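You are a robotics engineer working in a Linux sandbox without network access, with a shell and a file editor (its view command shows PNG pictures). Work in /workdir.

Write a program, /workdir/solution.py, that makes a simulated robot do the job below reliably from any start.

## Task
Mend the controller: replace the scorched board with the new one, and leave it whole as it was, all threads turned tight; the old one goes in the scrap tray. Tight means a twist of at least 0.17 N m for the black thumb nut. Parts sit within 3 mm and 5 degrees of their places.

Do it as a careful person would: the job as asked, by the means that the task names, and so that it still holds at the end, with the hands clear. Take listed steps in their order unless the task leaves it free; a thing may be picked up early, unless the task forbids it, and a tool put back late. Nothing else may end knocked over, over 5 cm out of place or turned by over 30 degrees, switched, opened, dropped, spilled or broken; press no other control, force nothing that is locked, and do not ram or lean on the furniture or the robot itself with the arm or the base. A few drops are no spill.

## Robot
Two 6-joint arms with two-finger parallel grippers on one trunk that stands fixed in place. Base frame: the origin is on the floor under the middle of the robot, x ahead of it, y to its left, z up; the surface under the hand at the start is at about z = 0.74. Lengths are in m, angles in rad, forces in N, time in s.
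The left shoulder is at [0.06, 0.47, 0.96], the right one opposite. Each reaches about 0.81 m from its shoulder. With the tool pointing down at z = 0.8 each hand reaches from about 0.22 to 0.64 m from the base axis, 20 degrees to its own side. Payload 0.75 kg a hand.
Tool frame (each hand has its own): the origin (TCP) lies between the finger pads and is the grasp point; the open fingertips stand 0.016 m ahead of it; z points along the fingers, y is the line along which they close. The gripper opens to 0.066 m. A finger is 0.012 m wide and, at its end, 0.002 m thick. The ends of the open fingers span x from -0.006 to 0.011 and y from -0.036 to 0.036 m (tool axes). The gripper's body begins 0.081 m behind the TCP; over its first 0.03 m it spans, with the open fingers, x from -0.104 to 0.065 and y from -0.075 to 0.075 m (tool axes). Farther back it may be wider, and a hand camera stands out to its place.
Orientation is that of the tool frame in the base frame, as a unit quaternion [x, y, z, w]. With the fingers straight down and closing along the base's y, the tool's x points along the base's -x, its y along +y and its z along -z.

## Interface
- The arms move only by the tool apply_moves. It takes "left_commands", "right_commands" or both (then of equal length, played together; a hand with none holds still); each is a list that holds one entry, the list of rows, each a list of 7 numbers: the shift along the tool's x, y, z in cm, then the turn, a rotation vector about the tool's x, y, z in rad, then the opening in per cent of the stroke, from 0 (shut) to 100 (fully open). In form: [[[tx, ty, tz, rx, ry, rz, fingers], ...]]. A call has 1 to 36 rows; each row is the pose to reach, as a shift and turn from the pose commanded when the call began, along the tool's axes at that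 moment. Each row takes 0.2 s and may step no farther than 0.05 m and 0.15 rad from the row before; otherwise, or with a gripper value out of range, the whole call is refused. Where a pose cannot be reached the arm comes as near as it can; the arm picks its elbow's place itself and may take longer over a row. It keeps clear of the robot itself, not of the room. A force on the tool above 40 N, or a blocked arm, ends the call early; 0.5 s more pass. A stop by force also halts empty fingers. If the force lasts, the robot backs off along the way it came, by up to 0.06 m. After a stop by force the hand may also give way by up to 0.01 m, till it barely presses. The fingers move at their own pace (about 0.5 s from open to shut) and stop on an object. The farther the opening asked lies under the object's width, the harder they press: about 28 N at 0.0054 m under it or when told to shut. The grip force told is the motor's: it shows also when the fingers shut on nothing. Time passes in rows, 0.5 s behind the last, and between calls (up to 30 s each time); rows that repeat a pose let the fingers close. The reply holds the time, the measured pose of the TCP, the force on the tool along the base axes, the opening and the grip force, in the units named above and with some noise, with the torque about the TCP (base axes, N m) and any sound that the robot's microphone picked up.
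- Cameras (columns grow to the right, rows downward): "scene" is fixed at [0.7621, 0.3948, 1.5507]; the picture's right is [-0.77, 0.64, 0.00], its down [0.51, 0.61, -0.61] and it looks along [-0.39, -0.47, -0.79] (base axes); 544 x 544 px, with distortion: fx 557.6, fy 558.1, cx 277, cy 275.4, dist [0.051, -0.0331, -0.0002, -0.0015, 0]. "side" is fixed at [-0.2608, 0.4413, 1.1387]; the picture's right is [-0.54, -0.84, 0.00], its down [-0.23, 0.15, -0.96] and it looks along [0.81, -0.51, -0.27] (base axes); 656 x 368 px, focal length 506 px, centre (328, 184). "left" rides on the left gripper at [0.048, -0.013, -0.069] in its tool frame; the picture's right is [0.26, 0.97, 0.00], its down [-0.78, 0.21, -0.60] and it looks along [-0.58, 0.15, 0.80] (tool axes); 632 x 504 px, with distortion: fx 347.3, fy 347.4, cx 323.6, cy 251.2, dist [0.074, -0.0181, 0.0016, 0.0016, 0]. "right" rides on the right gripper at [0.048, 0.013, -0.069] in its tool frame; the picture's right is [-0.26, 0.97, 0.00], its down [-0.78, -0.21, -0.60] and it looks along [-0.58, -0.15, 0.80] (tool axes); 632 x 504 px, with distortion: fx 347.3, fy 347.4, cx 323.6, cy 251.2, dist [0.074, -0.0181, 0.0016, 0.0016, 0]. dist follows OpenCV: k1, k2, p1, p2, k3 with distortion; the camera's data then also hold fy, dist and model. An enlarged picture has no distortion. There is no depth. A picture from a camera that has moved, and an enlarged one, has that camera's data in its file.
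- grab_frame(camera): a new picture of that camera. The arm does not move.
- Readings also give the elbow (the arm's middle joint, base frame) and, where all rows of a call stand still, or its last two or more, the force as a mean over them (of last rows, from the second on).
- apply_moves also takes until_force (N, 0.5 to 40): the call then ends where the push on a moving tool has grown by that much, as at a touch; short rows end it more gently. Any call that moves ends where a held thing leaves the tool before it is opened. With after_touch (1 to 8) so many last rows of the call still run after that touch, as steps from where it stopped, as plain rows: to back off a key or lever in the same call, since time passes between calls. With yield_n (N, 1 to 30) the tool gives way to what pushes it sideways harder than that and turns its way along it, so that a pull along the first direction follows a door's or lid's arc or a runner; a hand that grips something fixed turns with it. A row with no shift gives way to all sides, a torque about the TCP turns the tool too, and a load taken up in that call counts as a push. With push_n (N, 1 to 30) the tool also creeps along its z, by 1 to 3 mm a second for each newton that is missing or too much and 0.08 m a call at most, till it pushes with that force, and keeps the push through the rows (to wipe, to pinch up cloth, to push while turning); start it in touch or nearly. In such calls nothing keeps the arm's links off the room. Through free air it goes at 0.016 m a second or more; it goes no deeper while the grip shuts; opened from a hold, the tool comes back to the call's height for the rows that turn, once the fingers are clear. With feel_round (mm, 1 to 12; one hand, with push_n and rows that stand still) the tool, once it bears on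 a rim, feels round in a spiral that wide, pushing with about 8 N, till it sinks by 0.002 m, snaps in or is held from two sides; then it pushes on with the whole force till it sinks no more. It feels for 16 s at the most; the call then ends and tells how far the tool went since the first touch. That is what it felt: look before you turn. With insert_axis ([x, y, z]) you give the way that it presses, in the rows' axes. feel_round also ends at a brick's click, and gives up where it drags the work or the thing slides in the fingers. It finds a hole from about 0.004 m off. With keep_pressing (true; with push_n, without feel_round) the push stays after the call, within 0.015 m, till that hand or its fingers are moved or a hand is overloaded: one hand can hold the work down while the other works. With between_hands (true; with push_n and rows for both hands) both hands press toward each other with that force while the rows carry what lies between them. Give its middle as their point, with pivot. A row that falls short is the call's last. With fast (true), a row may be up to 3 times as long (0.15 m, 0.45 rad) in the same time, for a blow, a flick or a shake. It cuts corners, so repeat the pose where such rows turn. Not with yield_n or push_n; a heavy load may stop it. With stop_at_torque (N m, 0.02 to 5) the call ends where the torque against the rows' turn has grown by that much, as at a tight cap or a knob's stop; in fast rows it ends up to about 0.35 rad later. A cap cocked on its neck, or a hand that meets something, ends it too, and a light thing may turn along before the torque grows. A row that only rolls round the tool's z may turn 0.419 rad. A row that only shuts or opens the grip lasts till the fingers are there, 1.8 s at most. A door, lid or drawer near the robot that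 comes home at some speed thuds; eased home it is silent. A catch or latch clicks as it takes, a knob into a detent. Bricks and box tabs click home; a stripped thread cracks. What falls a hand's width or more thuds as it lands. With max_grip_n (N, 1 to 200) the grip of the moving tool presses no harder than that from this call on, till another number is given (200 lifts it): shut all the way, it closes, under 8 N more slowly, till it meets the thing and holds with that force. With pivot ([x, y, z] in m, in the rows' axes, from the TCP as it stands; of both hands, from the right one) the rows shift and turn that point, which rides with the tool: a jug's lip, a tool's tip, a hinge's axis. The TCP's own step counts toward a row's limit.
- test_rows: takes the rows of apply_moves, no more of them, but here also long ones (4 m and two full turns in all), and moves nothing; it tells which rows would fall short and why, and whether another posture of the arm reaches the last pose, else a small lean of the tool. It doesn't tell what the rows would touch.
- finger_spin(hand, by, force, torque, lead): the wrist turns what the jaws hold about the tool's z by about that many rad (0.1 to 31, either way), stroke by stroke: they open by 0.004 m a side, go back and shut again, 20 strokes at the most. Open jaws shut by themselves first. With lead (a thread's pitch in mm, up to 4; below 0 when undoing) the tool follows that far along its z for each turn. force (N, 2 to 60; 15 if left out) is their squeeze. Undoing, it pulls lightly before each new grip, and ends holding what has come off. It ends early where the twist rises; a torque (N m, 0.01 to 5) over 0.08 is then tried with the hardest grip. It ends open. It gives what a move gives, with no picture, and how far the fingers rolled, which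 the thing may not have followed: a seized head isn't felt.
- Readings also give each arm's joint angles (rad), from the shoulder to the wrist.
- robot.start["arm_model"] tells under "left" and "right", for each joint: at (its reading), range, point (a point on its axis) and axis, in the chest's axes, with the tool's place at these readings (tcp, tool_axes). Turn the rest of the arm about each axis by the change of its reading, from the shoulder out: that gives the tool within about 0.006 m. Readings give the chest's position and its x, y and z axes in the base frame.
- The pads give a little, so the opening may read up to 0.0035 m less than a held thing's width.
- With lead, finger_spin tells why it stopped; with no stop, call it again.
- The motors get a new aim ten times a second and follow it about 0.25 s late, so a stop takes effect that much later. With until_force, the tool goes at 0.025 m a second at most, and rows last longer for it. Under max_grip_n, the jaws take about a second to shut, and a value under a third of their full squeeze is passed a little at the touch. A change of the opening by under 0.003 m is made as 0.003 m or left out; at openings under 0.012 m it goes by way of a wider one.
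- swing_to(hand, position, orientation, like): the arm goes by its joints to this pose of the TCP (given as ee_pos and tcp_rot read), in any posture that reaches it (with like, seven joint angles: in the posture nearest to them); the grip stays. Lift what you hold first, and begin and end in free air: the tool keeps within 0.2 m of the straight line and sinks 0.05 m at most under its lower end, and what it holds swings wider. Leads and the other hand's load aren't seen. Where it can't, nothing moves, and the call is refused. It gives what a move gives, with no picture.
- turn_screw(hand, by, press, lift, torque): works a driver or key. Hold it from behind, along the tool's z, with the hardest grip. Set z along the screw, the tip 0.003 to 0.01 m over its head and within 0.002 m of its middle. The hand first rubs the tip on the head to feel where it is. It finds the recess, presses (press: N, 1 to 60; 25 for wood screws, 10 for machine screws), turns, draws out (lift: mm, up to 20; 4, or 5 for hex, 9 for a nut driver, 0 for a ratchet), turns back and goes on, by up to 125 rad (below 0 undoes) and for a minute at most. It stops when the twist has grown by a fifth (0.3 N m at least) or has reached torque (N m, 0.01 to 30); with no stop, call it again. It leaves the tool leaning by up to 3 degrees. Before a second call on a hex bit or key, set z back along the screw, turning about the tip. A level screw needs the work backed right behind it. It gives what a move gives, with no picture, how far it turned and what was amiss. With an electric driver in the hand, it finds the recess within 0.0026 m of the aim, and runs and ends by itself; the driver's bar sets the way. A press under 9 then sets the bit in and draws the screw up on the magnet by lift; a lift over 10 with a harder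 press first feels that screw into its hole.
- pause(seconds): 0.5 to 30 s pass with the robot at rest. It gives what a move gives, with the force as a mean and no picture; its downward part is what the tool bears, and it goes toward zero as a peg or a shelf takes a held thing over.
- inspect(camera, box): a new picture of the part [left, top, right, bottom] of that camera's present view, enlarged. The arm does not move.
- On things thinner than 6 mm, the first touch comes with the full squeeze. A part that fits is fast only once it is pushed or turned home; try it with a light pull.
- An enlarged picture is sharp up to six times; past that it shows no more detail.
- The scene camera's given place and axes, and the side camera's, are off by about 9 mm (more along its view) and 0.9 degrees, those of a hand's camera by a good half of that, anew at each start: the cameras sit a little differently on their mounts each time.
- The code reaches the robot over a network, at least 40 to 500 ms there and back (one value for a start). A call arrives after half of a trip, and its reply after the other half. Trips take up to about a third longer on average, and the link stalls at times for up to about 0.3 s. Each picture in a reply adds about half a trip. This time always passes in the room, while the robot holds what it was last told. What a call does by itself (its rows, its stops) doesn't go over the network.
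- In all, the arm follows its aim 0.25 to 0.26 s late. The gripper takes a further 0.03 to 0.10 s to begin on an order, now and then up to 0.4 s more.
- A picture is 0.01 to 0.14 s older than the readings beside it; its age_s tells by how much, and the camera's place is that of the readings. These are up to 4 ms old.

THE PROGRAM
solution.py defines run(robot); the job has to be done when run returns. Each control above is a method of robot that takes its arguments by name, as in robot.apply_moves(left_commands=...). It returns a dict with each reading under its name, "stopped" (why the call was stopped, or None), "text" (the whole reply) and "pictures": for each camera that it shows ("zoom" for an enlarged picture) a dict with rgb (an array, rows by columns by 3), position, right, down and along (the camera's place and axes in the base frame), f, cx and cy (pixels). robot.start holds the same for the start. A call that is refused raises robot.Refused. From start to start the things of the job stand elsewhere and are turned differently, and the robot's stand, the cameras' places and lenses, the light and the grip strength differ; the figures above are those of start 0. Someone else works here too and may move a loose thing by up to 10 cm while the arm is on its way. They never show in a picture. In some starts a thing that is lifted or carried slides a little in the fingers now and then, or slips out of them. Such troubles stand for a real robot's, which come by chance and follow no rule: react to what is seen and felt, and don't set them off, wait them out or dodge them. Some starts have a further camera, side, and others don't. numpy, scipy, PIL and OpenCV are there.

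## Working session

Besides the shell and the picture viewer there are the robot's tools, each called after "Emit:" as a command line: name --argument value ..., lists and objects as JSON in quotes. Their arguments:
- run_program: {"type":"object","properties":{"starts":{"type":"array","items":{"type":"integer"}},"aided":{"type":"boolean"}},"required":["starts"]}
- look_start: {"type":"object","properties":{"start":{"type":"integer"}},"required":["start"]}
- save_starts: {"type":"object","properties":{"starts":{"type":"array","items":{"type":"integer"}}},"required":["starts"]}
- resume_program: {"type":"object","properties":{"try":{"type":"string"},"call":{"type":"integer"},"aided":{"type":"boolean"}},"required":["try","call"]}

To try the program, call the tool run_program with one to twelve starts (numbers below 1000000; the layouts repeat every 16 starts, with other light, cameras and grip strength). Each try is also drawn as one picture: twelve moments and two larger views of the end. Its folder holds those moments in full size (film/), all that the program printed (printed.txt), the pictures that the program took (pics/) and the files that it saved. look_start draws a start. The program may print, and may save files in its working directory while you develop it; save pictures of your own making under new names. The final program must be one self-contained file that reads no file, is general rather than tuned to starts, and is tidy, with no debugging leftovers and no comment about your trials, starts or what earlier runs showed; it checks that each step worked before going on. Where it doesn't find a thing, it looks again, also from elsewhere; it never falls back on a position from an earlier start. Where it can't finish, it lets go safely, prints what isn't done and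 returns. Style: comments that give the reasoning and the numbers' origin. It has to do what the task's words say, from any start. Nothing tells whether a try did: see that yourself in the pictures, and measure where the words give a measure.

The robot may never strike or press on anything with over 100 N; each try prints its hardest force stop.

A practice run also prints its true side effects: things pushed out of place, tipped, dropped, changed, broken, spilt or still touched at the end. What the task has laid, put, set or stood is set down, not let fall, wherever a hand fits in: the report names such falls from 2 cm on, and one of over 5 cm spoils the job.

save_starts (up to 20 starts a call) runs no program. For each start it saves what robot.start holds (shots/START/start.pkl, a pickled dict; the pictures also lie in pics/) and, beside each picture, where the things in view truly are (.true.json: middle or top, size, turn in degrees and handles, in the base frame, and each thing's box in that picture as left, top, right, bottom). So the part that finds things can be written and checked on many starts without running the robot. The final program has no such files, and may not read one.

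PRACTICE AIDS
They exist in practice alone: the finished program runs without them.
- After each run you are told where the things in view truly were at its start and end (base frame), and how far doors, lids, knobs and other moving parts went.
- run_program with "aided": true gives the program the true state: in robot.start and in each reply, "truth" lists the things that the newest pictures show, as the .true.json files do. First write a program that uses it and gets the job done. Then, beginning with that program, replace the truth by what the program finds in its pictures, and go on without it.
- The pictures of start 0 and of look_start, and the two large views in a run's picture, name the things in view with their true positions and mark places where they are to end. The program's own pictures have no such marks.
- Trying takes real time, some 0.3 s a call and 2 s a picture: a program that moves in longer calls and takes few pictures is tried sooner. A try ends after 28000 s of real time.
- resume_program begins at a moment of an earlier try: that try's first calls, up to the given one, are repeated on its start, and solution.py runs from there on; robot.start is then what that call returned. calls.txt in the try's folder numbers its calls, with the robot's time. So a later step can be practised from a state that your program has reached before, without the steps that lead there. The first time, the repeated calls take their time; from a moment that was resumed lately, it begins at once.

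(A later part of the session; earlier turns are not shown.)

Emit:
run_program --starts '[21]' --aided true

```text
start 21: the program ran to its end; ended at 337 s after 193 calls; force stops 0; side effects: none; picture: runs/018_start21/film.png
truly, at the start (base frame, m): controller base middle [0.311, -0.047, 0.78], turned -66.0 degrees; fan hood middle [0.311, -0.047, 0.791], turned -66.0 degrees; board middle [0.425, -0.197, 0.773], turned -97.0 degrees; black thumb nut middle [0.285, 0.011, 0.821], turned -66.0 degrees; black thumb nut middle [0.336, -0.105, 0.821], turned -66.0 degrees; scrap top [0.395, 0.23, 0.744], turned -90.0 degrees; card rest middle [0.425, -0.194, 0.751], turned -97.0 degrees; scrap tray middle [0.395, 0.23, 0.754], turned -90.0 degrees; controller leaflet middle [0.635, 0.075, 0.873], turned -105.0 degrees
truly, at the end (base frame, m): controller base middle [0.311, -0.047, 0.78], turned -66.0 degrees; fan hood middle [0.311, -0.047, 0.791], turned -66.0 degrees; board middle [0.425, -0.197, 0.773], turned -97.0 degrees; black thumb nut middle [0.285, 0.011, 0.821], turned -66.0 degrees; black thumb nut middle [0.336, -0.105, 0.821], turned -66.0 degrees; scrap top [0.395, 0.23, 0.744], turned -90.0 degrees; card rest middle [0.425, -0.194, 0.751], turned -97.0 degrees; scrap tray middle [0.395, 0.23, 0.754], turned -90.0 degrees; controller leaflet middle [0.635, 0.075, 0.873], turned -105.0 degrees; label middle [0.393, 0.6, 0.815], turned -90.0 degrees; label feeder middle [0.426, 0.6, 0.777], turned -90.0 degrees
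```

```bash
cd /workdir; dev/lastlog
```

```text
runs/018_start21/
A [-1.24 -9.62 -0.77  4.12  0.78 -1.8 ] [0.99 1.23 0.59 0.76 0.4  0.55]
   far [1.03 0.81 1.66 3.91 2.39 2.04] mean [-0.15 -0.31  1.11]
   d30 [1.07 1.57 1.09 3.32 1.58 2.81] mean [-0.18  0.28 -0.56]
   fix [0.97 0.96 0.69 2.78 2.61 1.16] mean [0.45 0.6  0.36]
   fix2 [0.69 1.01 1.3  2.13 1.59 1.5 ] mean [0.04 0.1  0.04]
   d4 [0.7  0.99 1.4  3.74 1.88 2.39] mean [-0.04 -0.42  0.47]
   d4b [0.56 0.86 0.73 3.07 1.97 2.35] mean [-0.16 -0.32 -0.27]
B [ 0.12 -7.23 -1.98  3.71  0.31 -1.18] [1.21 1.1  1.22 0.79 0.82 0.91]
   far [1.79 0.76 1.55 2.74 1.25 1.97] mean [0.14 0.05 0.09]
   d30 [0.86 1.48 1.83 4.23 3.41 1.74] mean [-0.26 -0.73 -0.83]
   fix [0.57 0.79 0.95 2.82 1.54 1.7 ] mean [0.16 0.26 0.  ]
   fix2 [0.88 0.45 0.94 2.49 2.   1.55] mean [-0.33 -0.08 -0.33]
   d4 [0.56 0.76 0.9  2.7  2.41 1.88] mean [0.17 0.38 0.24]
   d4b [0.39 0.67 0.72 2.67 1.52 1.85] mean [0.01 0.2  0.02]
C [ 0.52 -5.93 -4.57  2.76  1.21  0.58] [1.01 1.04 1.5  0.9  1.17 0.91]
   far [0.9  0.54 1.64 2.38 2.01 3.95] mean [ 0.33 -0.09  0.39]
   d30 [0.83 0.67 1.15 2.42 2.06 3.76] mean [-0.46 -0.22 -0.87]
   fix [0.63 0.5  1.   1.81 1.31 2.3 ] mean [ 0.08 -0.16 -0.11]
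   fix2 [0.55 0.43 0.77 1.73 1.4  2.31] mean [-0.2   0.19  0.45]
   d4 [0.75 0.58 1.2  3.29 2.81 4.18] mean [0.38 0.36 0.55]
   d4b [0.43 0.64 0.76 2.36 1.53 1.89] mean [ 0.06  0.02 -0.01]
D [ 0.78 -7.12 -7.43  3.26  3.05  0.69] [1.26 1.26 0.99 0.66 0.85 0.69]
   far [1.14 1.16 2.63 1.73 2.01 1.59] mean [-0.32 -0.04  1.28]
   d30 [0.94 1.16 1.67 3.41 2.61 1.97] mean [ 0.04  0.27 -0.25]
   fix [0.67 1.01 0.71 2.27 1.45 1.89] mean [ 0.1  -0.02  0.39]
   fix2 [0.82 1.14 1.43 4.51 3.12 2.84] mean [ 0.41  0.16 -0.46]
   d4 [0.83 0.76 0.74 3.14 2.23 1.61] mean [ 0.07  0.2  -0.14]
   d4b [0.36 0.71 1.26 2.83 1.72 3.31] mean [-0.17 -0.12 -0.58]
```

```bash
cd /workdir; ls; ls src dev; wc -l src/*.py dev/*.py; cat src/a_geo.py src/b_vis.py
```

```text
__pycache__
dev
pics
runs
shots
solution.py
src
start0
dev:
an1.py
col.py
dbg.py
dv.py
e1.py
e10.py
e11.py
e12.py
e13.py
e2.py
e3.py
e4.py
e5.py
e6.py
e7.py
e8.py
e9.py
kin.py
kin_body.py
lastlog
lay.py
m1.py
m10.py
m11.py
m12.py
m2.py
m3.py
m4.py
m5.py
m6.py
m7.py
m8.py
m9.py
mk.sh
mont.py
plot.py
xlib.py
xw.py

src:
a_geo.py
b_vis.py
c_models.py
d_arm.py
e_world.py
   64 src/a_geo.py
  311 src/b_vis.py
   93 src/c_models.py
  232 src/d_arm.py
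   58 src/e_world.py
   20 dev/an1.py
   14 dev/col.py
   28 dev/dbg.py
   70 dev/dv.py
   28 dev/e1.py
   34 dev/e10.py
   29 dev/e11.py
   10 dev/e12.py
   15 dev/e13.py
   15 dev/e2.py
   24 dev/e3.py
   27 dev/e4.py
   37 dev/e5.py
   21 dev/e6.py
   17 dev/e7.py
    7 dev/e8.py
   29 dev/e9.py
   25 dev/kin.py
   24 dev/kin_body.py
   29 dev/lay.py
   10 dev/m1.py
   18 dev/m10.py
    8 dev/m11.py
   11 dev/m12.py
   12 dev/m2.py
   22 dev/m3.py
   21 dev/m4.py
   18 dev/m5.py
   48 dev/m6.py
   20 dev/m7.py
   18 dev/m8.py
   44 dev/m9.py
   10 dev/mont.py
    9 dev/plot.py
   47 dev/xlib.py
   44 dev/xw.py
 1621 total
import cv2
import numpy as np
from scipy.spatial import ConvexHull
from scipy.spatial.transform import Rotation

MM = 1e-3
DEG = np.pi / 180
EX, EY, EZ = np.eye(3)


# ---------------------------------------------------------------------------
# Poses: 4 x 4 matrices; a twist is a shift (m) and a rotation vector (rad).
# ---------------------------------------------------------------------------

def rot(vector):
    return cv2.Rodrigues(np.asarray(vector, float))[0]


def rotvec(matrix):
    return Rotation.from_matrix(matrix[:3, :3]).as_rotvec()


def pose(place=(0, 0, 0), turn=np.eye(3)):
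    result = np.eye(4)
    result[:3, :3], result[:3, 3] = turn, place
    return result


def flat(x, y, z, yaw=0.0):
    return pose((x, y, z), rot(EZ * yaw))


def inv(p):
    return pose(-p[:3, :3].T @ p[:3, 3], p[:3, :3].T)


def carry(p, points):
    return np.asarray(points, float) @ p[:3, :3].T + p[:3, 3]


def from_twist(twist):
    return pose(twist[:3], rot(twist[3:]))


def to_twist(p):
    return np.r_[p[:3, 3], rotvec(p)]


def yaw_of(p):
    return np.arctan2(p[1, 0], p[0, 0])


def wrap(angle):
    return (angle + np.pi) % (2 * np.pi) - np.pi


def norm(vector):
    return float(np.linalg.norm(vector))


def unit(vectors):
    vectors = np.asarray(vectors, float)
    return vectors / np.maximum(np.linalg.norm(vectors, axis=-1, keepdims=True), 1e-12)


# ---------------------------------------------------------------------------
# Seeing: the edges of a part's model are laid onto the edges in a picture.
# ---------------------------------------------------------------------------

class Picture:
    """A picture freed of distortion, with the camera's pose as the robot tells it."""

    def __init__(self, data):
        self.f = np.array([data["f"], data.get("fy", data["f"])], float)
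        self.c = np.array([data["cx"], data["cy"]], float)
        rgb = np.ascontiguousarray(data["rgb"], np.uint8)
        if np.any(data.get("dist", 0)):
            lens = np.array([[self.f[0], 0, self.c[0]], [0, self.f[1], self.c[1]], [0, 0, 1]])
            u, v = cv2.initUndistortRectifyMap(lens, np.array(data["dist"], float), None, lens,
                                               rgb.shape[1::-1], cv2.CV_32FC1)
            rows = np.flatnonzero(((v >= 0) & (v <= rgb.shape[0] - 1)).all(1))
            columns = np.flatnonzero(((u >= 0) & (u <= rgb.shape[1] - 1)).all(0))
            filled = np.ix_(rows, columns)
            rgb = cv2.remap(rgb, u[filled], v[filled], cv2.INTER_CUBIC,
                            borderMode=cv2.BORDER_REPLICATE)
            self.c -= columns[0], rows[0]
        self.rgb = rgb
        self.size = np.array(rgb.shape[1::-1])
        u, _, v = np.linalg.svd(np.array([data["right"], data["down"], data["along"]], float).T)
        self.told = pose(data["position"], u @ v)
        # Brightness and two colour differences. The colours count double, since the pale
        # green hood differs from the grey bench in little else.
        r, g, b = np.moveaxis(rgb.astype(np.float32), 2, 0)
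        level = 180 / max(np.percentile(g, 75), 60)
        grey = cv2.GaussianBlur((r + 2 * g + b) / 4, (0, 0), 0.7)
        tints = [cv2.GaussianBlur(t, (0, 0), 1.2) for t in (2 * g - r - b, r - b)]
        self.tones = (np.dstack([grey, *tints]) * level).astype(np.float32)
        self.answers = {}

    def project(self, points):
        """Pixels of points given in the camera's axes."""
        return points[..., :2] / np.maximum(points[..., 2:], 1e-3) * self.f + self.c

    def rays(self, pixels):
        pixels = np.asarray(pixels, float)
        return np.concatenate([(pixels - self.c) / self.f, np.ones(pixels.shape[:-1] + (1,))], -1)

    def holds(self, pixels, margin=3):
        return np.all((pixels >= margin) & (pixels <= self.size - 1 - margin), axis=-1)

    def sample(self, pixels, image=None):
        image = self.tones if image is None else image
        where = np.ascontiguousarray(pixels, np.float32).reshape(len(pixels), -1, 2)
        values = cv2.remap(image, where, None, cv2.INTER_LINEAR, borderMode=cv2.BORDER_REPLICATE)
        return values.reshape(pixels.shape[:-1] + image.shape[2:])

    def edge_maps(self, cell):
        """Coarse maps, one for each of 16 directions, of how well a step runs that way.

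        Maps 0 to 15 want it lighter ahead, 16 to 23 take either sign. The mean over the
        directions is taken off, so that clutter such as print earns nothing.
        """
        if cell not in self.answers:
            smooth = cv2.GaussianBlur(self.tones, (0, 0), 0.3 * cell)
            dx, dy = (cv2.Sobel(smooth, cv2.CV_32F, *way) / 8 for way in ((1, 0), (0, 1)))
            whole = np.sum(dx ** 2 + dy ** 2, 2) + 1e-6
            block = np.ones((cell + 1, cell + 1), np.uint8)
            signed, plain = [None] * 16, []
            for k in range(8):
                change = dx * np.float32(np.cos(k * np.pi / 8)) + dy * np.float32(np.sin(k * np.pi / 8))
                power = np.sum(change ** 2, 2)
                worth = (power / whole) ** 4 * power / (power + 2.5 ** 2)
                for slot, side in ((k, change[..., 0] > 0), (k + 8, change[..., 0] <= 0)):
                    signed[slot] = cv2.dilate(worth * side, block)[::cell, ::cell]
                plain.append(np.maximum(signed[k], signed[k + 8]))
            signed, plain = np.array(signed), np.array(plain)
            self.answers[cell] = np.concatenate([signed - signed.mean(0), plain - plain.mean(0)])
        return self.answers[cell]


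def half_spaces(corners):
    return np.unique(ConvexHull(corners).equations.round(7), axis=0)


def hidden(solids, eye, points, slack=0.4 * MM):
    """Which points lie behind any of the convex solids, seen from the eye."""
    result = np.zeros(len(points), bool)
    way = points - eye
    for planes in solids:
        room = -(planes[:, :3] @ eye + planes[:, 3] + slack)
        rate = way @ planes[:, :3].T
        cross = room / np.where(np.abs(rate) < 1e-12, 1e-12, rate)
        enter = np.where(rate < 0, cross, 0).max(1)
        leave = np.where(rate >= 0, cross, 1).min(1)
        result |= np.maximum(enter, 0) < np.minimum(leave, 1)
    return result


class Shape:
    """Points on the edges of a rigid part, and the solids that may hide them. Given in mm.

    A tone says whether a piece is darker (-1) or lighter (+1) than what lies behind it.
    """

    def __init__(self):
        self.rows, self.posts, self.solids = np.zeros((0, 15)), [], []

    def add(self, points, tangent, face, other_face, tone, weight, mark=False):
        """An edge between two faces, or (mark) the border of a patch on the first of them."""
        rows = np.empty((len(points), 15))
        rows[:, :3], rows[:, 3:6] = np.asarray(points) * MM, unit(tangent)
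        rows[:, 6:9], rows[:, 9:12], rows[:, 12:] = face, other_face, (tone, weight, mark)
        self.rows = np.vstack([self.rows, rows])

    def line(self, a, b, face, other_face, tone=0, weight=1.0, step=3.0, mark=False, trim=1.0):
        a, b = np.array(a, float), np.array(b, float)
        length = norm(b - a)
        trim = min(trim / length, 0.3)
        count = max(2, int(length / step + 0.37))
        share = trim + (1 - 2 * trim) * (np.arange(count)[:, None] + 0.5) / count
        self.add(a + share * (b - a), b - a, face, other_face, tone, weight, mark)

    def box(self, low, high, tone=0, weight=1.0, step=3.0, trim=1.0, skip=(), upright=1.0):
        """A block, without the edges of the faces in skip; upright weighs its upright edges."""
        ends = np.array([low, high], float)
        self.hull([(x, y, z) for x in ends[:, 0] for y in ends[:, 1] for z in ends[:, 2]])
        for k in np.flatnonzero(weight * np.array([1, 1, upright])):
            i, j = (k + 1) % 3, (k + 2) % 3
            for m in (0, 1):
                for n in (0, 1):
                    if "-+"[m] + "xyz"[i] not in skip and "-+"[n] + "xyz"[j] not in skip:
                        span = ends.copy()
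                        span[:, i], span[:, j] = ends[m, i], ends[n, j]
                        self.line(*span, np.eye(3)[i] * (2 * m - 1), np.eye(3)[j] * (2 * n - 1),
                                  tone, weight * (upright if k == 2 else 1), step, trim=trim)

    def hull(self, corners):
        self.solids.append(half_spaces(np.array(corners, float) * MM))

    def ring(self, centre, radius, face=EZ, tone=0, weight=1.0, count=24, mark=False):
        """The rim of a round face, or (mark) a round patch."""
        first = unit(np.cross(face, EX if abs(face[0]) < 0.9 else EY))
        angle = np.arange(count)[:, None] * 2 * np.pi / count
        out = np.cos(angle) * first + np.sin(angle) * np.cross(face, first)
        points = np.array(centre) + radius * out
        if weight:
            self.add(points, np.cross(face, out), face, out, tone, weight, mark)
        return points

    def post(self, x, y, radius, bottom, top, tone=0, weight=1.0, rims=(1, 1), step=2.0):
        """An upright cylinder; its outline depends on where it is seen from."""
        self.hull(np.vstack([self.ring((x, y, bottom), radius, -EZ, tone, weight * rims[0]),
                             self.ring((x, y, top), radius, EZ, tone, weight * rims[1])])[::2])
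        count = max(2, int((top - bottom) / step + 0.37))
        heights = bottom + (top - bottom) * (np.arange(count) + 1) / (count + 1)
        if weight:
            self.posts += [(x * MM, y * MM, z * MM, radius * MM, tone, weight) for z in heights]

    def join(self, other, at=np.eye(4), edges=True):
        if edges:
            rows = other.rows.copy()
            rows[:, :3] = carry(at, rows[:, :3])
            for k in (3, 6, 9):
                rows[:, k:k + 3] = rows[:, k:k + 3] @ at[:3, :3].T
            self.rows = np.vstack([self.rows, rows])
            self.posts += [(*carry(at, p[:3]), *p[3:]) for p in other.posts]
        self.solids += [planes @ inv(at) for planes in other.solids]
        return self

    def edges(self, eye):
        """Per point: place, tangent, the way out of the piece, tone, weight, facing the eye."""
        place, tangent, face, other = (self.rows[:, k:k + 3] for k in (0, 3, 6, 9))
        tone, weight, mark = self.rows[:, 12], self.rows[:, 13], self.rows[:, 14] > 0
        sight = unit(eye - place)
        first, second = np.sum(sight * face, 1), np.sum(sight * other, 1)
        facing = np.where(mark, first > 0.2, np.maximum(first, second) > 0.03)
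        outline = mark | (np.minimum(first, second) < 0)
        # A crease beside a face seen edge-on would be mixed up with the outline next to it.
        facing &= outline | (np.minimum(first, second) > 0.1)
        out = np.where(mark[:, None], other, face + other)
        parts = [place, tangent, out, tone * outline, weight * np.where(outline, 1, 0.5), facing]
        if self.posts:
            posts = np.array(self.posts)
            way = (eye - posts[:, :3]) * (1, 1, 0)
            cos = np.minimum(posts[:, 3:4] / np.linalg.norm(way, axis=1, keepdims=True), 1)
            for side in (-1, 1):
                out = cos * unit(way) + side * np.sqrt(1 - cos ** 2) * np.cross(EZ, unit(way))
                steep = np.abs(unit(eye - posts[:, :3])[:, 2]) < 0.97
                more = [posts[:, :3] + posts[:, 3:4] * out, np.tile(EZ, (len(posts), 1)), out,
                        posts[:, 4], posts[:, 5], steep]
                parts = [np.concatenate(pair) for pair in zip(parts, more)]
        return parts


class Trace:
    """The edge points of a shape that show in a picture, given the shape's pose in the camera."""

    def __init__(self, picture, shape, seen, screens=()):
        self.picture = picture
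        eye = inv(seen)[:3, 3]
        place, tangent, out, tone, weight, keep = shape.edges(eye)
        points = carry(seen, place)
        keep = keep & (points[:, 2] > 0.02) & picture.holds(picture.project(points))
        keep[keep] = ~hidden(shape.solids, eye, place[keep])
        keep[keep] = ~hidden(screens, np.zeros(3), points[keep], -0.7 * MM)
        self.index = np.flatnonzero(keep)
        self.place, self.tone, self.weight = place[keep], tone[keep], weight[keep]
        self.pixels = picture.project(points[keep])
        self.along = unit(picture.project(carry(seen, self.place + tangent[keep] * 1e-4)) - self.pixels)
        normal = self.along[:, ::-1] * (1, -1)
        outward = picture.project(carry(seen, self.place + out[keep] * 1e-4)) - self.pixels
        self.normal = normal * np.where(np.sum(normal * outward, 1) < 0, -1, 1)[:, None]

    def steps(self, reach):
        """The strength of the picture's step at each pixel across each edge point."""
        across = np.arange(-reach - 1.5, reach + 2)
        grid = (self.pixels[:, None, None] + across[:, None, None] * self.normal[:, None, None]
                + np.array([-2, 0, 2])[:, None] * self.along[:, None, None])
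        change = np.diff(self.picture.sample(grid).mean(2), axis=1)
        size = np.linalg.norm(change, axis=2)
        return np.where(change[:, :, 0] * self.tone[:, None] > 0, 0, size)

    def match(self, reach):
        """How far across each point the likeliest edge lies (px), and how clear it is (0 to 1)."""
        size = self.steps(reach)
        middle = size[:, 1:-1]
        offset = np.arange(-reach, reach + 1)
        peak = (middle >= size[:, :-2]) & (middle > size[:, 2:])
        merit = peak * middle / (middle + 8) * np.exp(-(offset / reach) ** 2)
        best, row = merit.argmax(1), np.arange(len(size))
        a, b, c = size[row, best], size[row, best + 1], size[row, best + 2]
        shift = offset[best] + np.clip(0.5 * (a - c) / np.minimum(a - 2 * b + c, -1e-6), -0.5, 0.5)
        return shift, (merit[row, best] > 0) * b ** 2 / (b ** 2 + 3.0 ** 2)


    def slide(self, reach, cell):
        """The shift in the picture, within reach pixels, that lays most points on edges."""
        maps = self.picture.edge_maps(cell)
        span = int(np.ceil(reach / cell))
        total = np.zeros((2 * span + 1, 2 * span + 1), np.float32)
        way = np.round(np.arctan2(self.normal[:, 1], self.normal[:, 0]) * 8 / np.pi).astype(int)
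        slot = np.where(self.tone == 0, 16 + way % 8, (way + 8 * (self.tone > 0)) % 16)
        spots = np.round(self.pixels / cell).astype(int) - span
        for k, (u, v), weight in zip(slot, spots, self.weight):
            part = maps[k, max(v, 0):v + 2 * span + 1, max(u, 0):u + 2 * span + 1]
            total[max(-v, 0):, max(-u, 0):][:part.shape[0], :part.shape[1]] += weight * part
        v, u = np.unravel_index(total.argmax(), total.shape)
        return total[v, u], (np.array([u, v]) - span) * cell


def spread(shift, turn):
    """A pose's covariance from its spreads along and about the axes (one number, or three)."""
    return np.diag(np.r_[np.ones(3) * shift, np.ones(3) * turn] ** 2)


class Fit:
    """A shape's pose in a picture's camera, refined on the edges.

    The guess counts as a measurement too, with the given covariance in the shape's own axes:
    that settles whatever the visible edges leave open.
    """

    def __init__(self, picture, shape, guess, doubt, screens=(), begin=None, reach=6):
        self.picture = picture
        self.seen = guess if begin is None else begin
        firmness = np.linalg.inv(doubt)
        self.count, self.share, self.doubt = 0, 0.0, doubt
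        for width in [reach, reach, (reach + 3) // 2, 3, 3, 2, 2]:
            self.trace = trace = Trace(picture, shape, self.seen, screens)
            if len(trace.place) < 12:
                self.count, self.share = 0, 0.0
                break
            shift, clear = trace.match(width)
            rates = self.rates(trace)
            back = to_twist(inv(self.seen) @ guess)
            step = np.zeros(6)
            for scale in (0.6, 0.35, 0.25):
                # Neighbouring points share their errors, so each counts as good to 1 px only.
                weight = clear * trace.weight / (1 + ((shift - rates @ step) / (scale * width)) ** 2) ** 2
                self.doubt = np.linalg.inv(rates.T @ (rates * weight[:, None]) + firmness)
                step = self.doubt @ (rates.T @ (weight * shift) + firmness @ back)
            self.seen = self.seen @ from_twist(step)
            self.hits = (np.abs(shift - rates @ step) < 0.9) & (clear > 0.3)
            self.count = int(self.hits.sum())
            self.share = float(np.average(self.hits, weights=trace.weight))

    def rates(self, trace):
        """Pixels across each edge point for each part of a twist of the shape."""
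        points = carry(self.seen, trace.place)
        push = trace.normal * self.picture.f / points[:, 2:]
        push = np.c_[push, -np.sum(push * points[:, :2], 1) / points[:, 2]] @ self.seen[:3, :3]
        return np.c_[push, np.cross(trace.place, push)]

    @property
    def merit(self):
        return self.count * self.share


def seek(picture, shape, guesses, slack, doubt, screens=(), keep=3):
    """The best fit near any of the guesses, which may be off across the view by slack (m)."""
    found = []
    for guess in guesses:
        trace = Trace(picture, shape, guess, screens)
        if len(trace.place) >= 12:
            middle = carry(guess, trace.place.mean(0))
            reach = slack * picture.f[0] / middle[2]
            score, shift = trace.slide(reach, 2 if reach < 40 else 3)
            moved = picture.rays(picture.project(middle) + shift)
            # Swing the camera rather than shift the part, so that it shows the same faces.
            swing = pose(turn=rot(np.cross(unit(middle), unit(moved))))
            found.append((score / np.sqrt(trace.weight.sum()), swing @ guess))
    found.sort(key=lambda item: -item[0])
    fits = [Fit(picture, shape, guess, doubt, screens) for _, guess in found[:keep]]
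    return max(fits, key=lambda fit: fit.merit, default=None)
```

```bash
cd /workdir; cat src/c_models.py src/d_arm.py src/e_world.py
```

```text
# ---------------------------------------------------------------------------
# The parts, in mm, measured in enlarged pictures. Each stands on z = 0.
# The controller's x runs along it, and its sockets are on its -y side.
# ---------------------------------------------------------------------------

BENCH = 0.74
STUD_X = 63.0
HOOD_FOOT, HOOD_TOP, FAN_TOP = 14.0, 74.0, 88.3
NUT_RADIUS, NUT_HEIGHT = 10.8, 14.0


def finger_shape(width):
    """Both fingers in the tool's axes: wedges whose inner faces spread by 5.5 degrees."""
    shape = Shape()
    for side in (-1, 1):
        def section(back):
            inner = side * (width / MM / 2 + 0.0967 * back)
            outer = inner + side * (2.45 + 0.324 * back)
            far, near, z = -1.35 - 0.35 * back, 8.45 + 0.208 * back, 16 - back
            return [(far, inner, z), (near + 0.6, inner, z), (near, outer, z), (far, outer, z)]
        tip = section(0)
        shape.line(tip[0], tip[1], -side * EY, EZ, -1, step=1)
        shape.line(tip[0], section(62)[0], -side * EY, -EX, -1, step=2)
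        shape.line(tip[2], section(36)[2], EX, side * EY, -1, step=1.5)
        shape.hull(tip + section(70))
    return shape


def nut_shape():
    shape = Shape()
    shape.post(0, 0, NUT_RADIUS, 5.2, NUT_HEIGHT - 0.2, -1)
    shape.ring((0, 0, NUT_HEIGHT), 3.05, tone=-1, count=10, mark=True)
    return shape


def hood_shape():
    shape = Shape()
    shape.box((-76, -33, HOOD_FOOT), (76, 33, HOOD_TOP), trim=3, upright=0.3)
    shape.box((-20, -20, HOOD_TOP), (20, 20, FAN_TOP), -1, step=2, trim=3, upright=0)
    for side in (-1, 1):
        for slit in range(-6, 7):
            for way in (-1, 1):
                x = 8.1 * slit + 1.2 * way
                shape.line((x, 33 * side, 27), (x, 33 * side, 58.5), side * EY, way * EX, -1, 0.5,
                           step=8, mark=True)
    return shape


def plinth_shape():
    shape = Shape()
    shape.box((-76, -33, 0), (76, 33, HOOD_FOOT), trim=3, weight=0.3, skip=("+z",), upright=0)
    return shape



SLOTS = (-34.0, -2.0, 30.0)
SLOT_FLOOR, GUIDE_TOP, STUD_TOP = 15.6, 41.6, 80.5
BOARD_HEIGHT, BOARD_FRONT, BOARD_BACK = 50.0, 9.0, -3.1


def board_shape(sink=1):
    """A board on its edge, with the heat sink toward +x; sink is that one's tone."""
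    shape = Shape()
    shape.box((-0.8, -23, 0), (0.8, 23, BOARD_HEIGHT), step=2)
    shape.box((0.8, -15.1, 29.5), (2.8, 15.1, BOARD_HEIGHT), sink, step=2, skip=("-x", "+x"))
    for y in 4.78 * np.arange(-3, 4):
        shape.box((2.8, y - 0.76, 29.5), (BOARD_FRONT, y + 0.76, BOARD_HEIGHT), sink, 0.5,
                  skip=("-x", "-z"), trim=0.5)
    for y in (-10, 10):
        shape.box((BOARD_BACK, y - 4.9, 34.2), (-0.8, y + 4.9, 47.9), -1, 0.5, skip=("+x",))
    return shape


def slot_place(slot):
    return pose(np.array([SLOTS[slot], 0, SLOT_FLOOR]) * MM)


def base_shape(boards):
    """The open controller; boards gives the tone of the heat sink in each slot that is filled."""
    shape = Shape()
    shape.box((-75.7, -32.8, 0), (75.7, 32.8, 13.4), weight=0.3, trim=3, upright=0)
    shape.box((-55, -28.5, 14), (55, 28.5, SLOT_FLOOR), -1, skip=("-z",), upright=0)
    for side in (-1, 1):
        shape.post(STUD_X * side, 0, 4.35, 14, 71, rims=(1, 0))
        shape.post(STUD_X * side, 0, 2.5, 73, STUD_TOP, weight=0.5, rims=(0, 0))
    for slot, x in enumerate(SLOTS):
        shape.box((x - 4.4, -27.4, SLOT_FLOOR), (x + 4.4, 27.4, 24.6), -1, 0.5)
        for y in (-24.05, 24.05):
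            shape.box((x - 3.5, y - 3.5, 24.6), (x + 3.5, y + 3.5, GUIDE_TOP), 1, step=1.5, trim=0.7)
        if slot in boards:
            shape.join(board_shape(boards[slot]), slot_place(slot))
    return shape

# ---------------------------------------------------------------------------
# Moving: soft joints with friction, whose readings are some degrees off.
# ---------------------------------------------------------------------------

STROKE = 0.066
JOINTS = [0, 1, 3, 4, 5, 6]         # the third of the seven readings is a dummy
JITTER = np.array([1.2, 1.5, 2, 3, 3, 3]) * 1e-3    # chance error of a joint's resting place
DOWN = np.diag([-1.0, 1.0, -1.0])   # fingers down, closing along y


class Trouble(Exception):
    """A step didn't work, and trying again is no use."""


def hand_down(x, y, z, yaw=0.0):
    return pose((x, y, z), rot(EZ * yaw) @ DOWN)


def raised(p, height):
    return pose(EZ * height) @ p


def gap(a, b):
    """The twist, in base axes and about a's origin, that takes pose a to pose b."""
    return np.r_[b[:3, 3] - a[:3, 3], rotvec(b[:3, :3] @ a[:3, :3].T)]


class Chain:
    """An arm's kinematics, from the model that the robot gives."""

    def __init__(self, model, chest):
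        self.rest = np.array(model["at"])[JOINTS]
        self.limits = np.array(model["range"])[JOINTS]
        self.points = np.array(model["point"])[JOINTS] + chest
        self.axes = unit(np.array(model["axis"])[JOINTS])
        u, _, v = np.linalg.svd(np.array(model["tool_axes"]).T)
        self.tool = pose(np.array(model["tcp"]) + chest, u @ v)
        self.shoulder = self.points[1]

    def unfold(self, angles):
        """The tool's pose, and each joint's point and axis."""
        link, points, axes = np.eye(4), [], []
        for point, axis, turn in zip(self.points, self.axes, angles - self.rest):
            points.append(carry(link, point))
            axes.append(link[:3, :3] @ axis)
            spin = rot(axis * turn)
            link = link @ pose(point - spin @ point, spin)
        return link @ self.tool, np.array(points), np.array(axes)

    def forward(self, angles):
        return self.unfold(angles)[0]

    def rates(self, angles):
        tool, points, axes = self.unfold(angles)
        return tool, np.vstack([np.cross(axes, tool[:3, 3] - points).T, axes.T])

    def solve(self, target, seed):
        """The angles nearest to the seed for a pose, or the nearest that the elbow allows."""
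        angles = np.array(seed, float)
        for _ in range(40):
            tool, rates = self.rates(angles)
            step = np.linalg.solve(rates.T @ rates + 1e-6 * np.eye(6), rates.T @ gap(tool, target))
            before = angles
            angles = angles + step / max(1, np.abs(step).max() / 0.4)
            angles[2] = max(angles[2], ELBOW_STRAIGHT + 0.02)
            if np.abs(angles - before).max() < 1e-6:
                break
        return angles


ELBOW_STRAIGHT = np.arctan2(0.06, 0.30)     # the upper arm is cranked by 0.06 m


class Arm:
    """Takes a hand to true poses.

    The estimator supplies what the readings are off by (`error`: six joint offsets and a
    shift). Friction lets each joint stop short of its aim on either side, by up to 0.02 rad
    at the shoulder, which is 12 mm at the hand. So every row aims beyond its goal by that
    play, joint by joint, and the play is learnt from where the joints come to rest.
    """

    def __init__(self, robot, name):
        self.robot, self.name = robot, name
        self.side = 1 if name == "left" else -1
        self.chain = Chain(robot.start["arm_model"][name], np.array(robot.start["chest position"]))
        self.error = np.zeros(9)
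        self.take(robot.start)
        self.aim = self.chain.forward(self.angles)
        self.opening = self.width
        self.play = np.c_[np.zeros(6), np.ones(6)]
        self.play_doubt = np.array([np.diag([0.005, 0.25]) ** 2] * 6)
        self.mount = inv(self.read) @ Picture(robot.start["pictures"][name]).told

    def take(self, reply):
        """Keeps a reply's readings. The joints' angles are refined by the pose, each weighed
        by its noise: 0.12 mm and 1.2 mrad for the pose, 0.6 mrad for an angle."""
        self.reply = reply
        self.read = pose(reply[self.name + "_ee_pos"],
                         Rotation.from_quat(reply[self.name + "_tcp_rot"]).as_matrix())
        angles = np.array(reply[self.name + "_joint angles"])[JOINTS]
        tool, rates = self.chain.rates(angles)
        noise = rates @ rates.T * 0.6e-3 ** 2 + spread(0.12 * MM, 1.2e-3)
        self.angles = angles + 0.6e-3 ** 2 * rates.T @ np.linalg.solve(noise, gap(tool, self.read))
        self.width = reply[self.name + "_width"]
        self.force = np.array(reply.get(self.name + "_mean force", reply[self.name + "_contact_force"]))

    def pose_at(self, angles, error=None):
        error = self.error if error is None else error
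        return pose(error[6:]) @ self.chain.forward(angles + error[:6])

    @property
    def pose(self):
        return self.pose_at(self.angles)

    def angles_for(self, target, seed=None):
        """The readings at a true pose, elbow up, and with the wrist's roll within its range."""
        if seed is None:
            way = (target @ pose((0, 0, -0.2)))[:3, 3] - self.chain.shoulder
            heading = np.arctan2(way[1], way[0])
            seed = np.array([-self.side * heading, 0.4, 1.3, 0, 1.4, 0])
            seed[5] = rotvec(inv(self.chain.forward(seed)) @ target)[2] * np.sign(
                self.chain.axes[5] @ self.chain.tool[:3, 2])
        angles = self.chain.solve(pose(-self.error[6:]) @ target, seed + self.error[:6]) - self.error[:6]
        angles[5] = wrap(angles[5])
        return angles

    def reaches(self, target, bend=0.3):
        """Whether a pose is within the joints' ranges, with the elbow still bent that much."""
        angles = self.angles_for(target)
        low, high = self.chain.limits.T
        return (norm(gap(self.pose_at(angles), target)) < 1e-3 and angles[2] > ELBOW_STRAIGHT + bend
                and np.all((angles > low + 0.1) & (angles < high - 0.1)))

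    def usual_play(self, angles):
        """Half the play of each joint; the shoulder's grows with the arm's overhang."""
        overhang = norm((self.chain.unfold(angles)[1][4] - self.chain.shoulder)[:2])
        return np.array([0.0032, 0.004 + 0.028 * overhang, 0.0085, 0.0038, 0.007, 0.0038])

    def send(self, aims, opening=None, **options):
        """Plays joint aims as rows, with rows put in where a step would be too long."""
        self.opening = self.opening if opening is None else opening
        fingers = float(np.clip(100 * self.opening / STROKE, 0, 100))
        poses, last = [], self.aim
        for aim in aims:
            step = to_twist(inv(last) @ self.chain.forward(aim))
            count = int(max(norm(step[:3]) / 0.045, norm(step[3:]) / 0.14)) + 1
            poses += [last @ from_twist(step * (k + 1) / count) for k in range(count)]
            last = poses[-1]
        while poses:
            turned = np.cumsum([norm(gap(a, b)[3:]) for a, b in zip([self.aim] + poses, poses)])
            count = min(36, int(np.sum(turned < 3.0)))
            rows = [[*(to_twist(inv(self.aim) @ p) * (100, 100, 100, 1, 1, 1)).round(5).tolist(), fingers]
                    for p in poses[:count]]
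            self.take(self.robot.apply_moves(**{self.name + "_commands": [rows]}, **options))
            self.aim, poses = poses[count - 1], poses[count:]
            if self.reply["stopped"]:
                self.lose_aim()
                return False
        return True

    def lose_aim(self):
        """After a stop, or a call that moves by itself, the aim is only known to be nearby."""
        self.aim = self.chain.forward(self.angles + self.play[:, 0])
        self.play_doubt[:, 0, 0] += 0.008 ** 2

    def roll(self, by, step=0.4, **options):
        """Turns the last joint alone, so that the others stay where their friction holds them."""
        count = int(abs(by) / step) + 1
        fingers = float(np.clip(100 * self.opening / STROKE, 0, 100))
        rows = [[0, 0, 0, 0, 0, float(by * (k + 1) / count), fingers] for k in range(count)]
        self.take(self.robot.apply_moves(**{self.name + "_commands": [rows]}, **options))
        self.aim = self.aim @ flat(0, 0, 0, by)
        if self.reply["stopped"]:
            self.lose_aim()
        return not self.reply["stopped"]

    def path(self, target, step):
        """Readings along a straight line. The turn follows the joints, so the roll can't wrap."""
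        start, goal = self.pose, self.angles_for(target)
        count = int(max(norm(gap(start, target)[:3]) / step, np.abs(goal - self.angles).max() / 0.11)) + 1
        angles = []
        for share in np.arange(1, count) / count:
            seed = self.angles + share * (goal - self.angles)
            place = start[:3, 3] + share * (target[:3, 3] - start[:3, 3])
            angles.append(self.angles_for(pose(place, self.pose_at(seed)[:3, :3]), seed))
        return np.array(angles + [goal])

    def follow(self, path, opening=None, free=True, relax=True, **options):
        """One pass along a path of readings. In free air it also teaches the play."""
        start = self.angles
        steps = np.diff(np.vstack([start, path]), axis=0)
        half = self.usual_play(path[-1])
        ways = np.sign(steps) * (np.abs(path[-1] - start) + np.abs(steps) > 0.06 * half)
        middle, reach = self.play[:, 0], self.play[:, 1] * half
        # Take up the play first, so that all joints set off together. At the end let the aim
        # back to the middle of the play, where the joints don't creep on.
        aims = [start + middle + 0.8 * ways[0] * reach, *(path + middle + ways * reach)]
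        aims += [aims[-1]] * 2 + [path[-1] + middle] * relax
        if not self.send(aims, opening, **options):
            return False
        self.play_doubt[:, 0, 0] += (0.0005 + 0.006 * min(np.abs(path[-1] - start)[:3].max(), 1)) ** 2
        for j in range(6) if free else ():
            way, moved = ways[-1, j], self.angles[j] - start[j]
            if len(path) < 3 and abs(moved) > 0.001:
                way = np.sign(moved)
            if way:
                lead = way * max(way * aims[-1][j], way * aims[-2][j]) - self.angles[j]
                rates, doubt = np.array([1, way * half[j]]), self.play_doubt[j]
                gain = doubt @ rates / (rates @ doubt @ rates + JITTER[j] ** 2)
                self.play[j] += gain * (lead - rates @ self.play[j])
                self.play[j, 1] = np.clip(self.play[j, 1], 0.4, 1.8)
                self.play_doubt[j] = doubt - np.outer(gain, rates @ doubt) + np.diag([0, 0.02]) ** 2
        return True

    def move(self, target, within=0.004, opening=None, step=0.035, tries=5):
        """Goes straight to a true pose in free air, and corrects until it is that near (m)."""
        for _ in range(tries):
            if not self.follow(self.path(target, step), opening):
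                return False
            miss = gap(self.pose, target)
            # A turn counts by what it does 3 cm from the fingertips; height matters least.
            if max(norm(miss[:3] * (1, 1, 0.6)), 0.03 * norm(miss[3:])) < within:
                break
        return True

    def grip(self, opening, **options):
        """Sets the fingers. Two still rows also give the force as a mean."""
        aim = self.chain.solve(self.aim, self.angles)
        return self.send([aim] * 4, opening, **options)


# ---------------------------------------------------------------------------
# Knowing: one Kalman filter for the arms' errors and the places of the things.
# ---------------------------------------------------------------------------

class Estimate:
    """Named blocks of unknowns with a joint covariance.

    A thing that stands on the bench has x, y and yaw. Seeing it gives six numbers, so the
    other three, and every further look, go to correct the arm that carries the camera.
    """

    def __init__(self):
        self.value, self.doubt, self.slots = np.zeros(0), np.zeros((0, 0)), {}

    def set(self, name, value, spread):
        if name not in self.slots:
            self.slots[name] = np.arange(len(value)) + len(self.value)
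            self.value = np.r_[self.value, value]
            self.doubt = np.pad(self.doubt, (0, len(value)))
        slots = self.slots[name]
        self.value[slots] = value
        self.doubt[slots], self.doubt[:, slots] = 0, 0
        self.loosen(name, spread)

    def loosen(self, name, spread):
        self.doubt[self.slots[name], self.slots[name]] += np.square(spread)

    def __getitem__(self, name):
        return self.value[self.slots[name]]

    def __contains__(self, name):
        return name in self.slots

    def linearise(self, names, model):
        """A modelled pose, and its rates (in its own axes) over all unknowns."""
        expected = model(*(self[name] for name in names))
        rates = np.zeros((6, len(self.value)))
        for slot in np.concatenate([self.slots[name] for name in names]):
            nudged = self.value.copy()
            nudged[slot] += 1e-5
            rates[:, slot] = to_twist(inv(expected) @ model(*(nudged[self.slots[n]] for n in names))) / 1e-5
        return expected, rates

    def expect(self, names, model):
        expected, rates = self.linearise(names, model)
        return expected, rates @ self.doubt @ rates.T

    def update(self, names, model, seen, noise):
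        """Takes in a measured pose; repeated, since the first guess may be degrees off."""
        before = self.value.copy()
        for _ in range(3):
            expected, rates = self.linearise(names, model)
            gain = self.doubt @ rates.T @ np.linalg.inv(rates @ self.doubt @ rates.T + noise)
            self.value = before + gain @ (to_twist(inv(expected) @ seen) + rates @ (self.value - before))
        self.doubt = self.doubt - gain @ rates @ self.doubt
        self.doubt = (self.doubt + self.doubt.T) / 2
```

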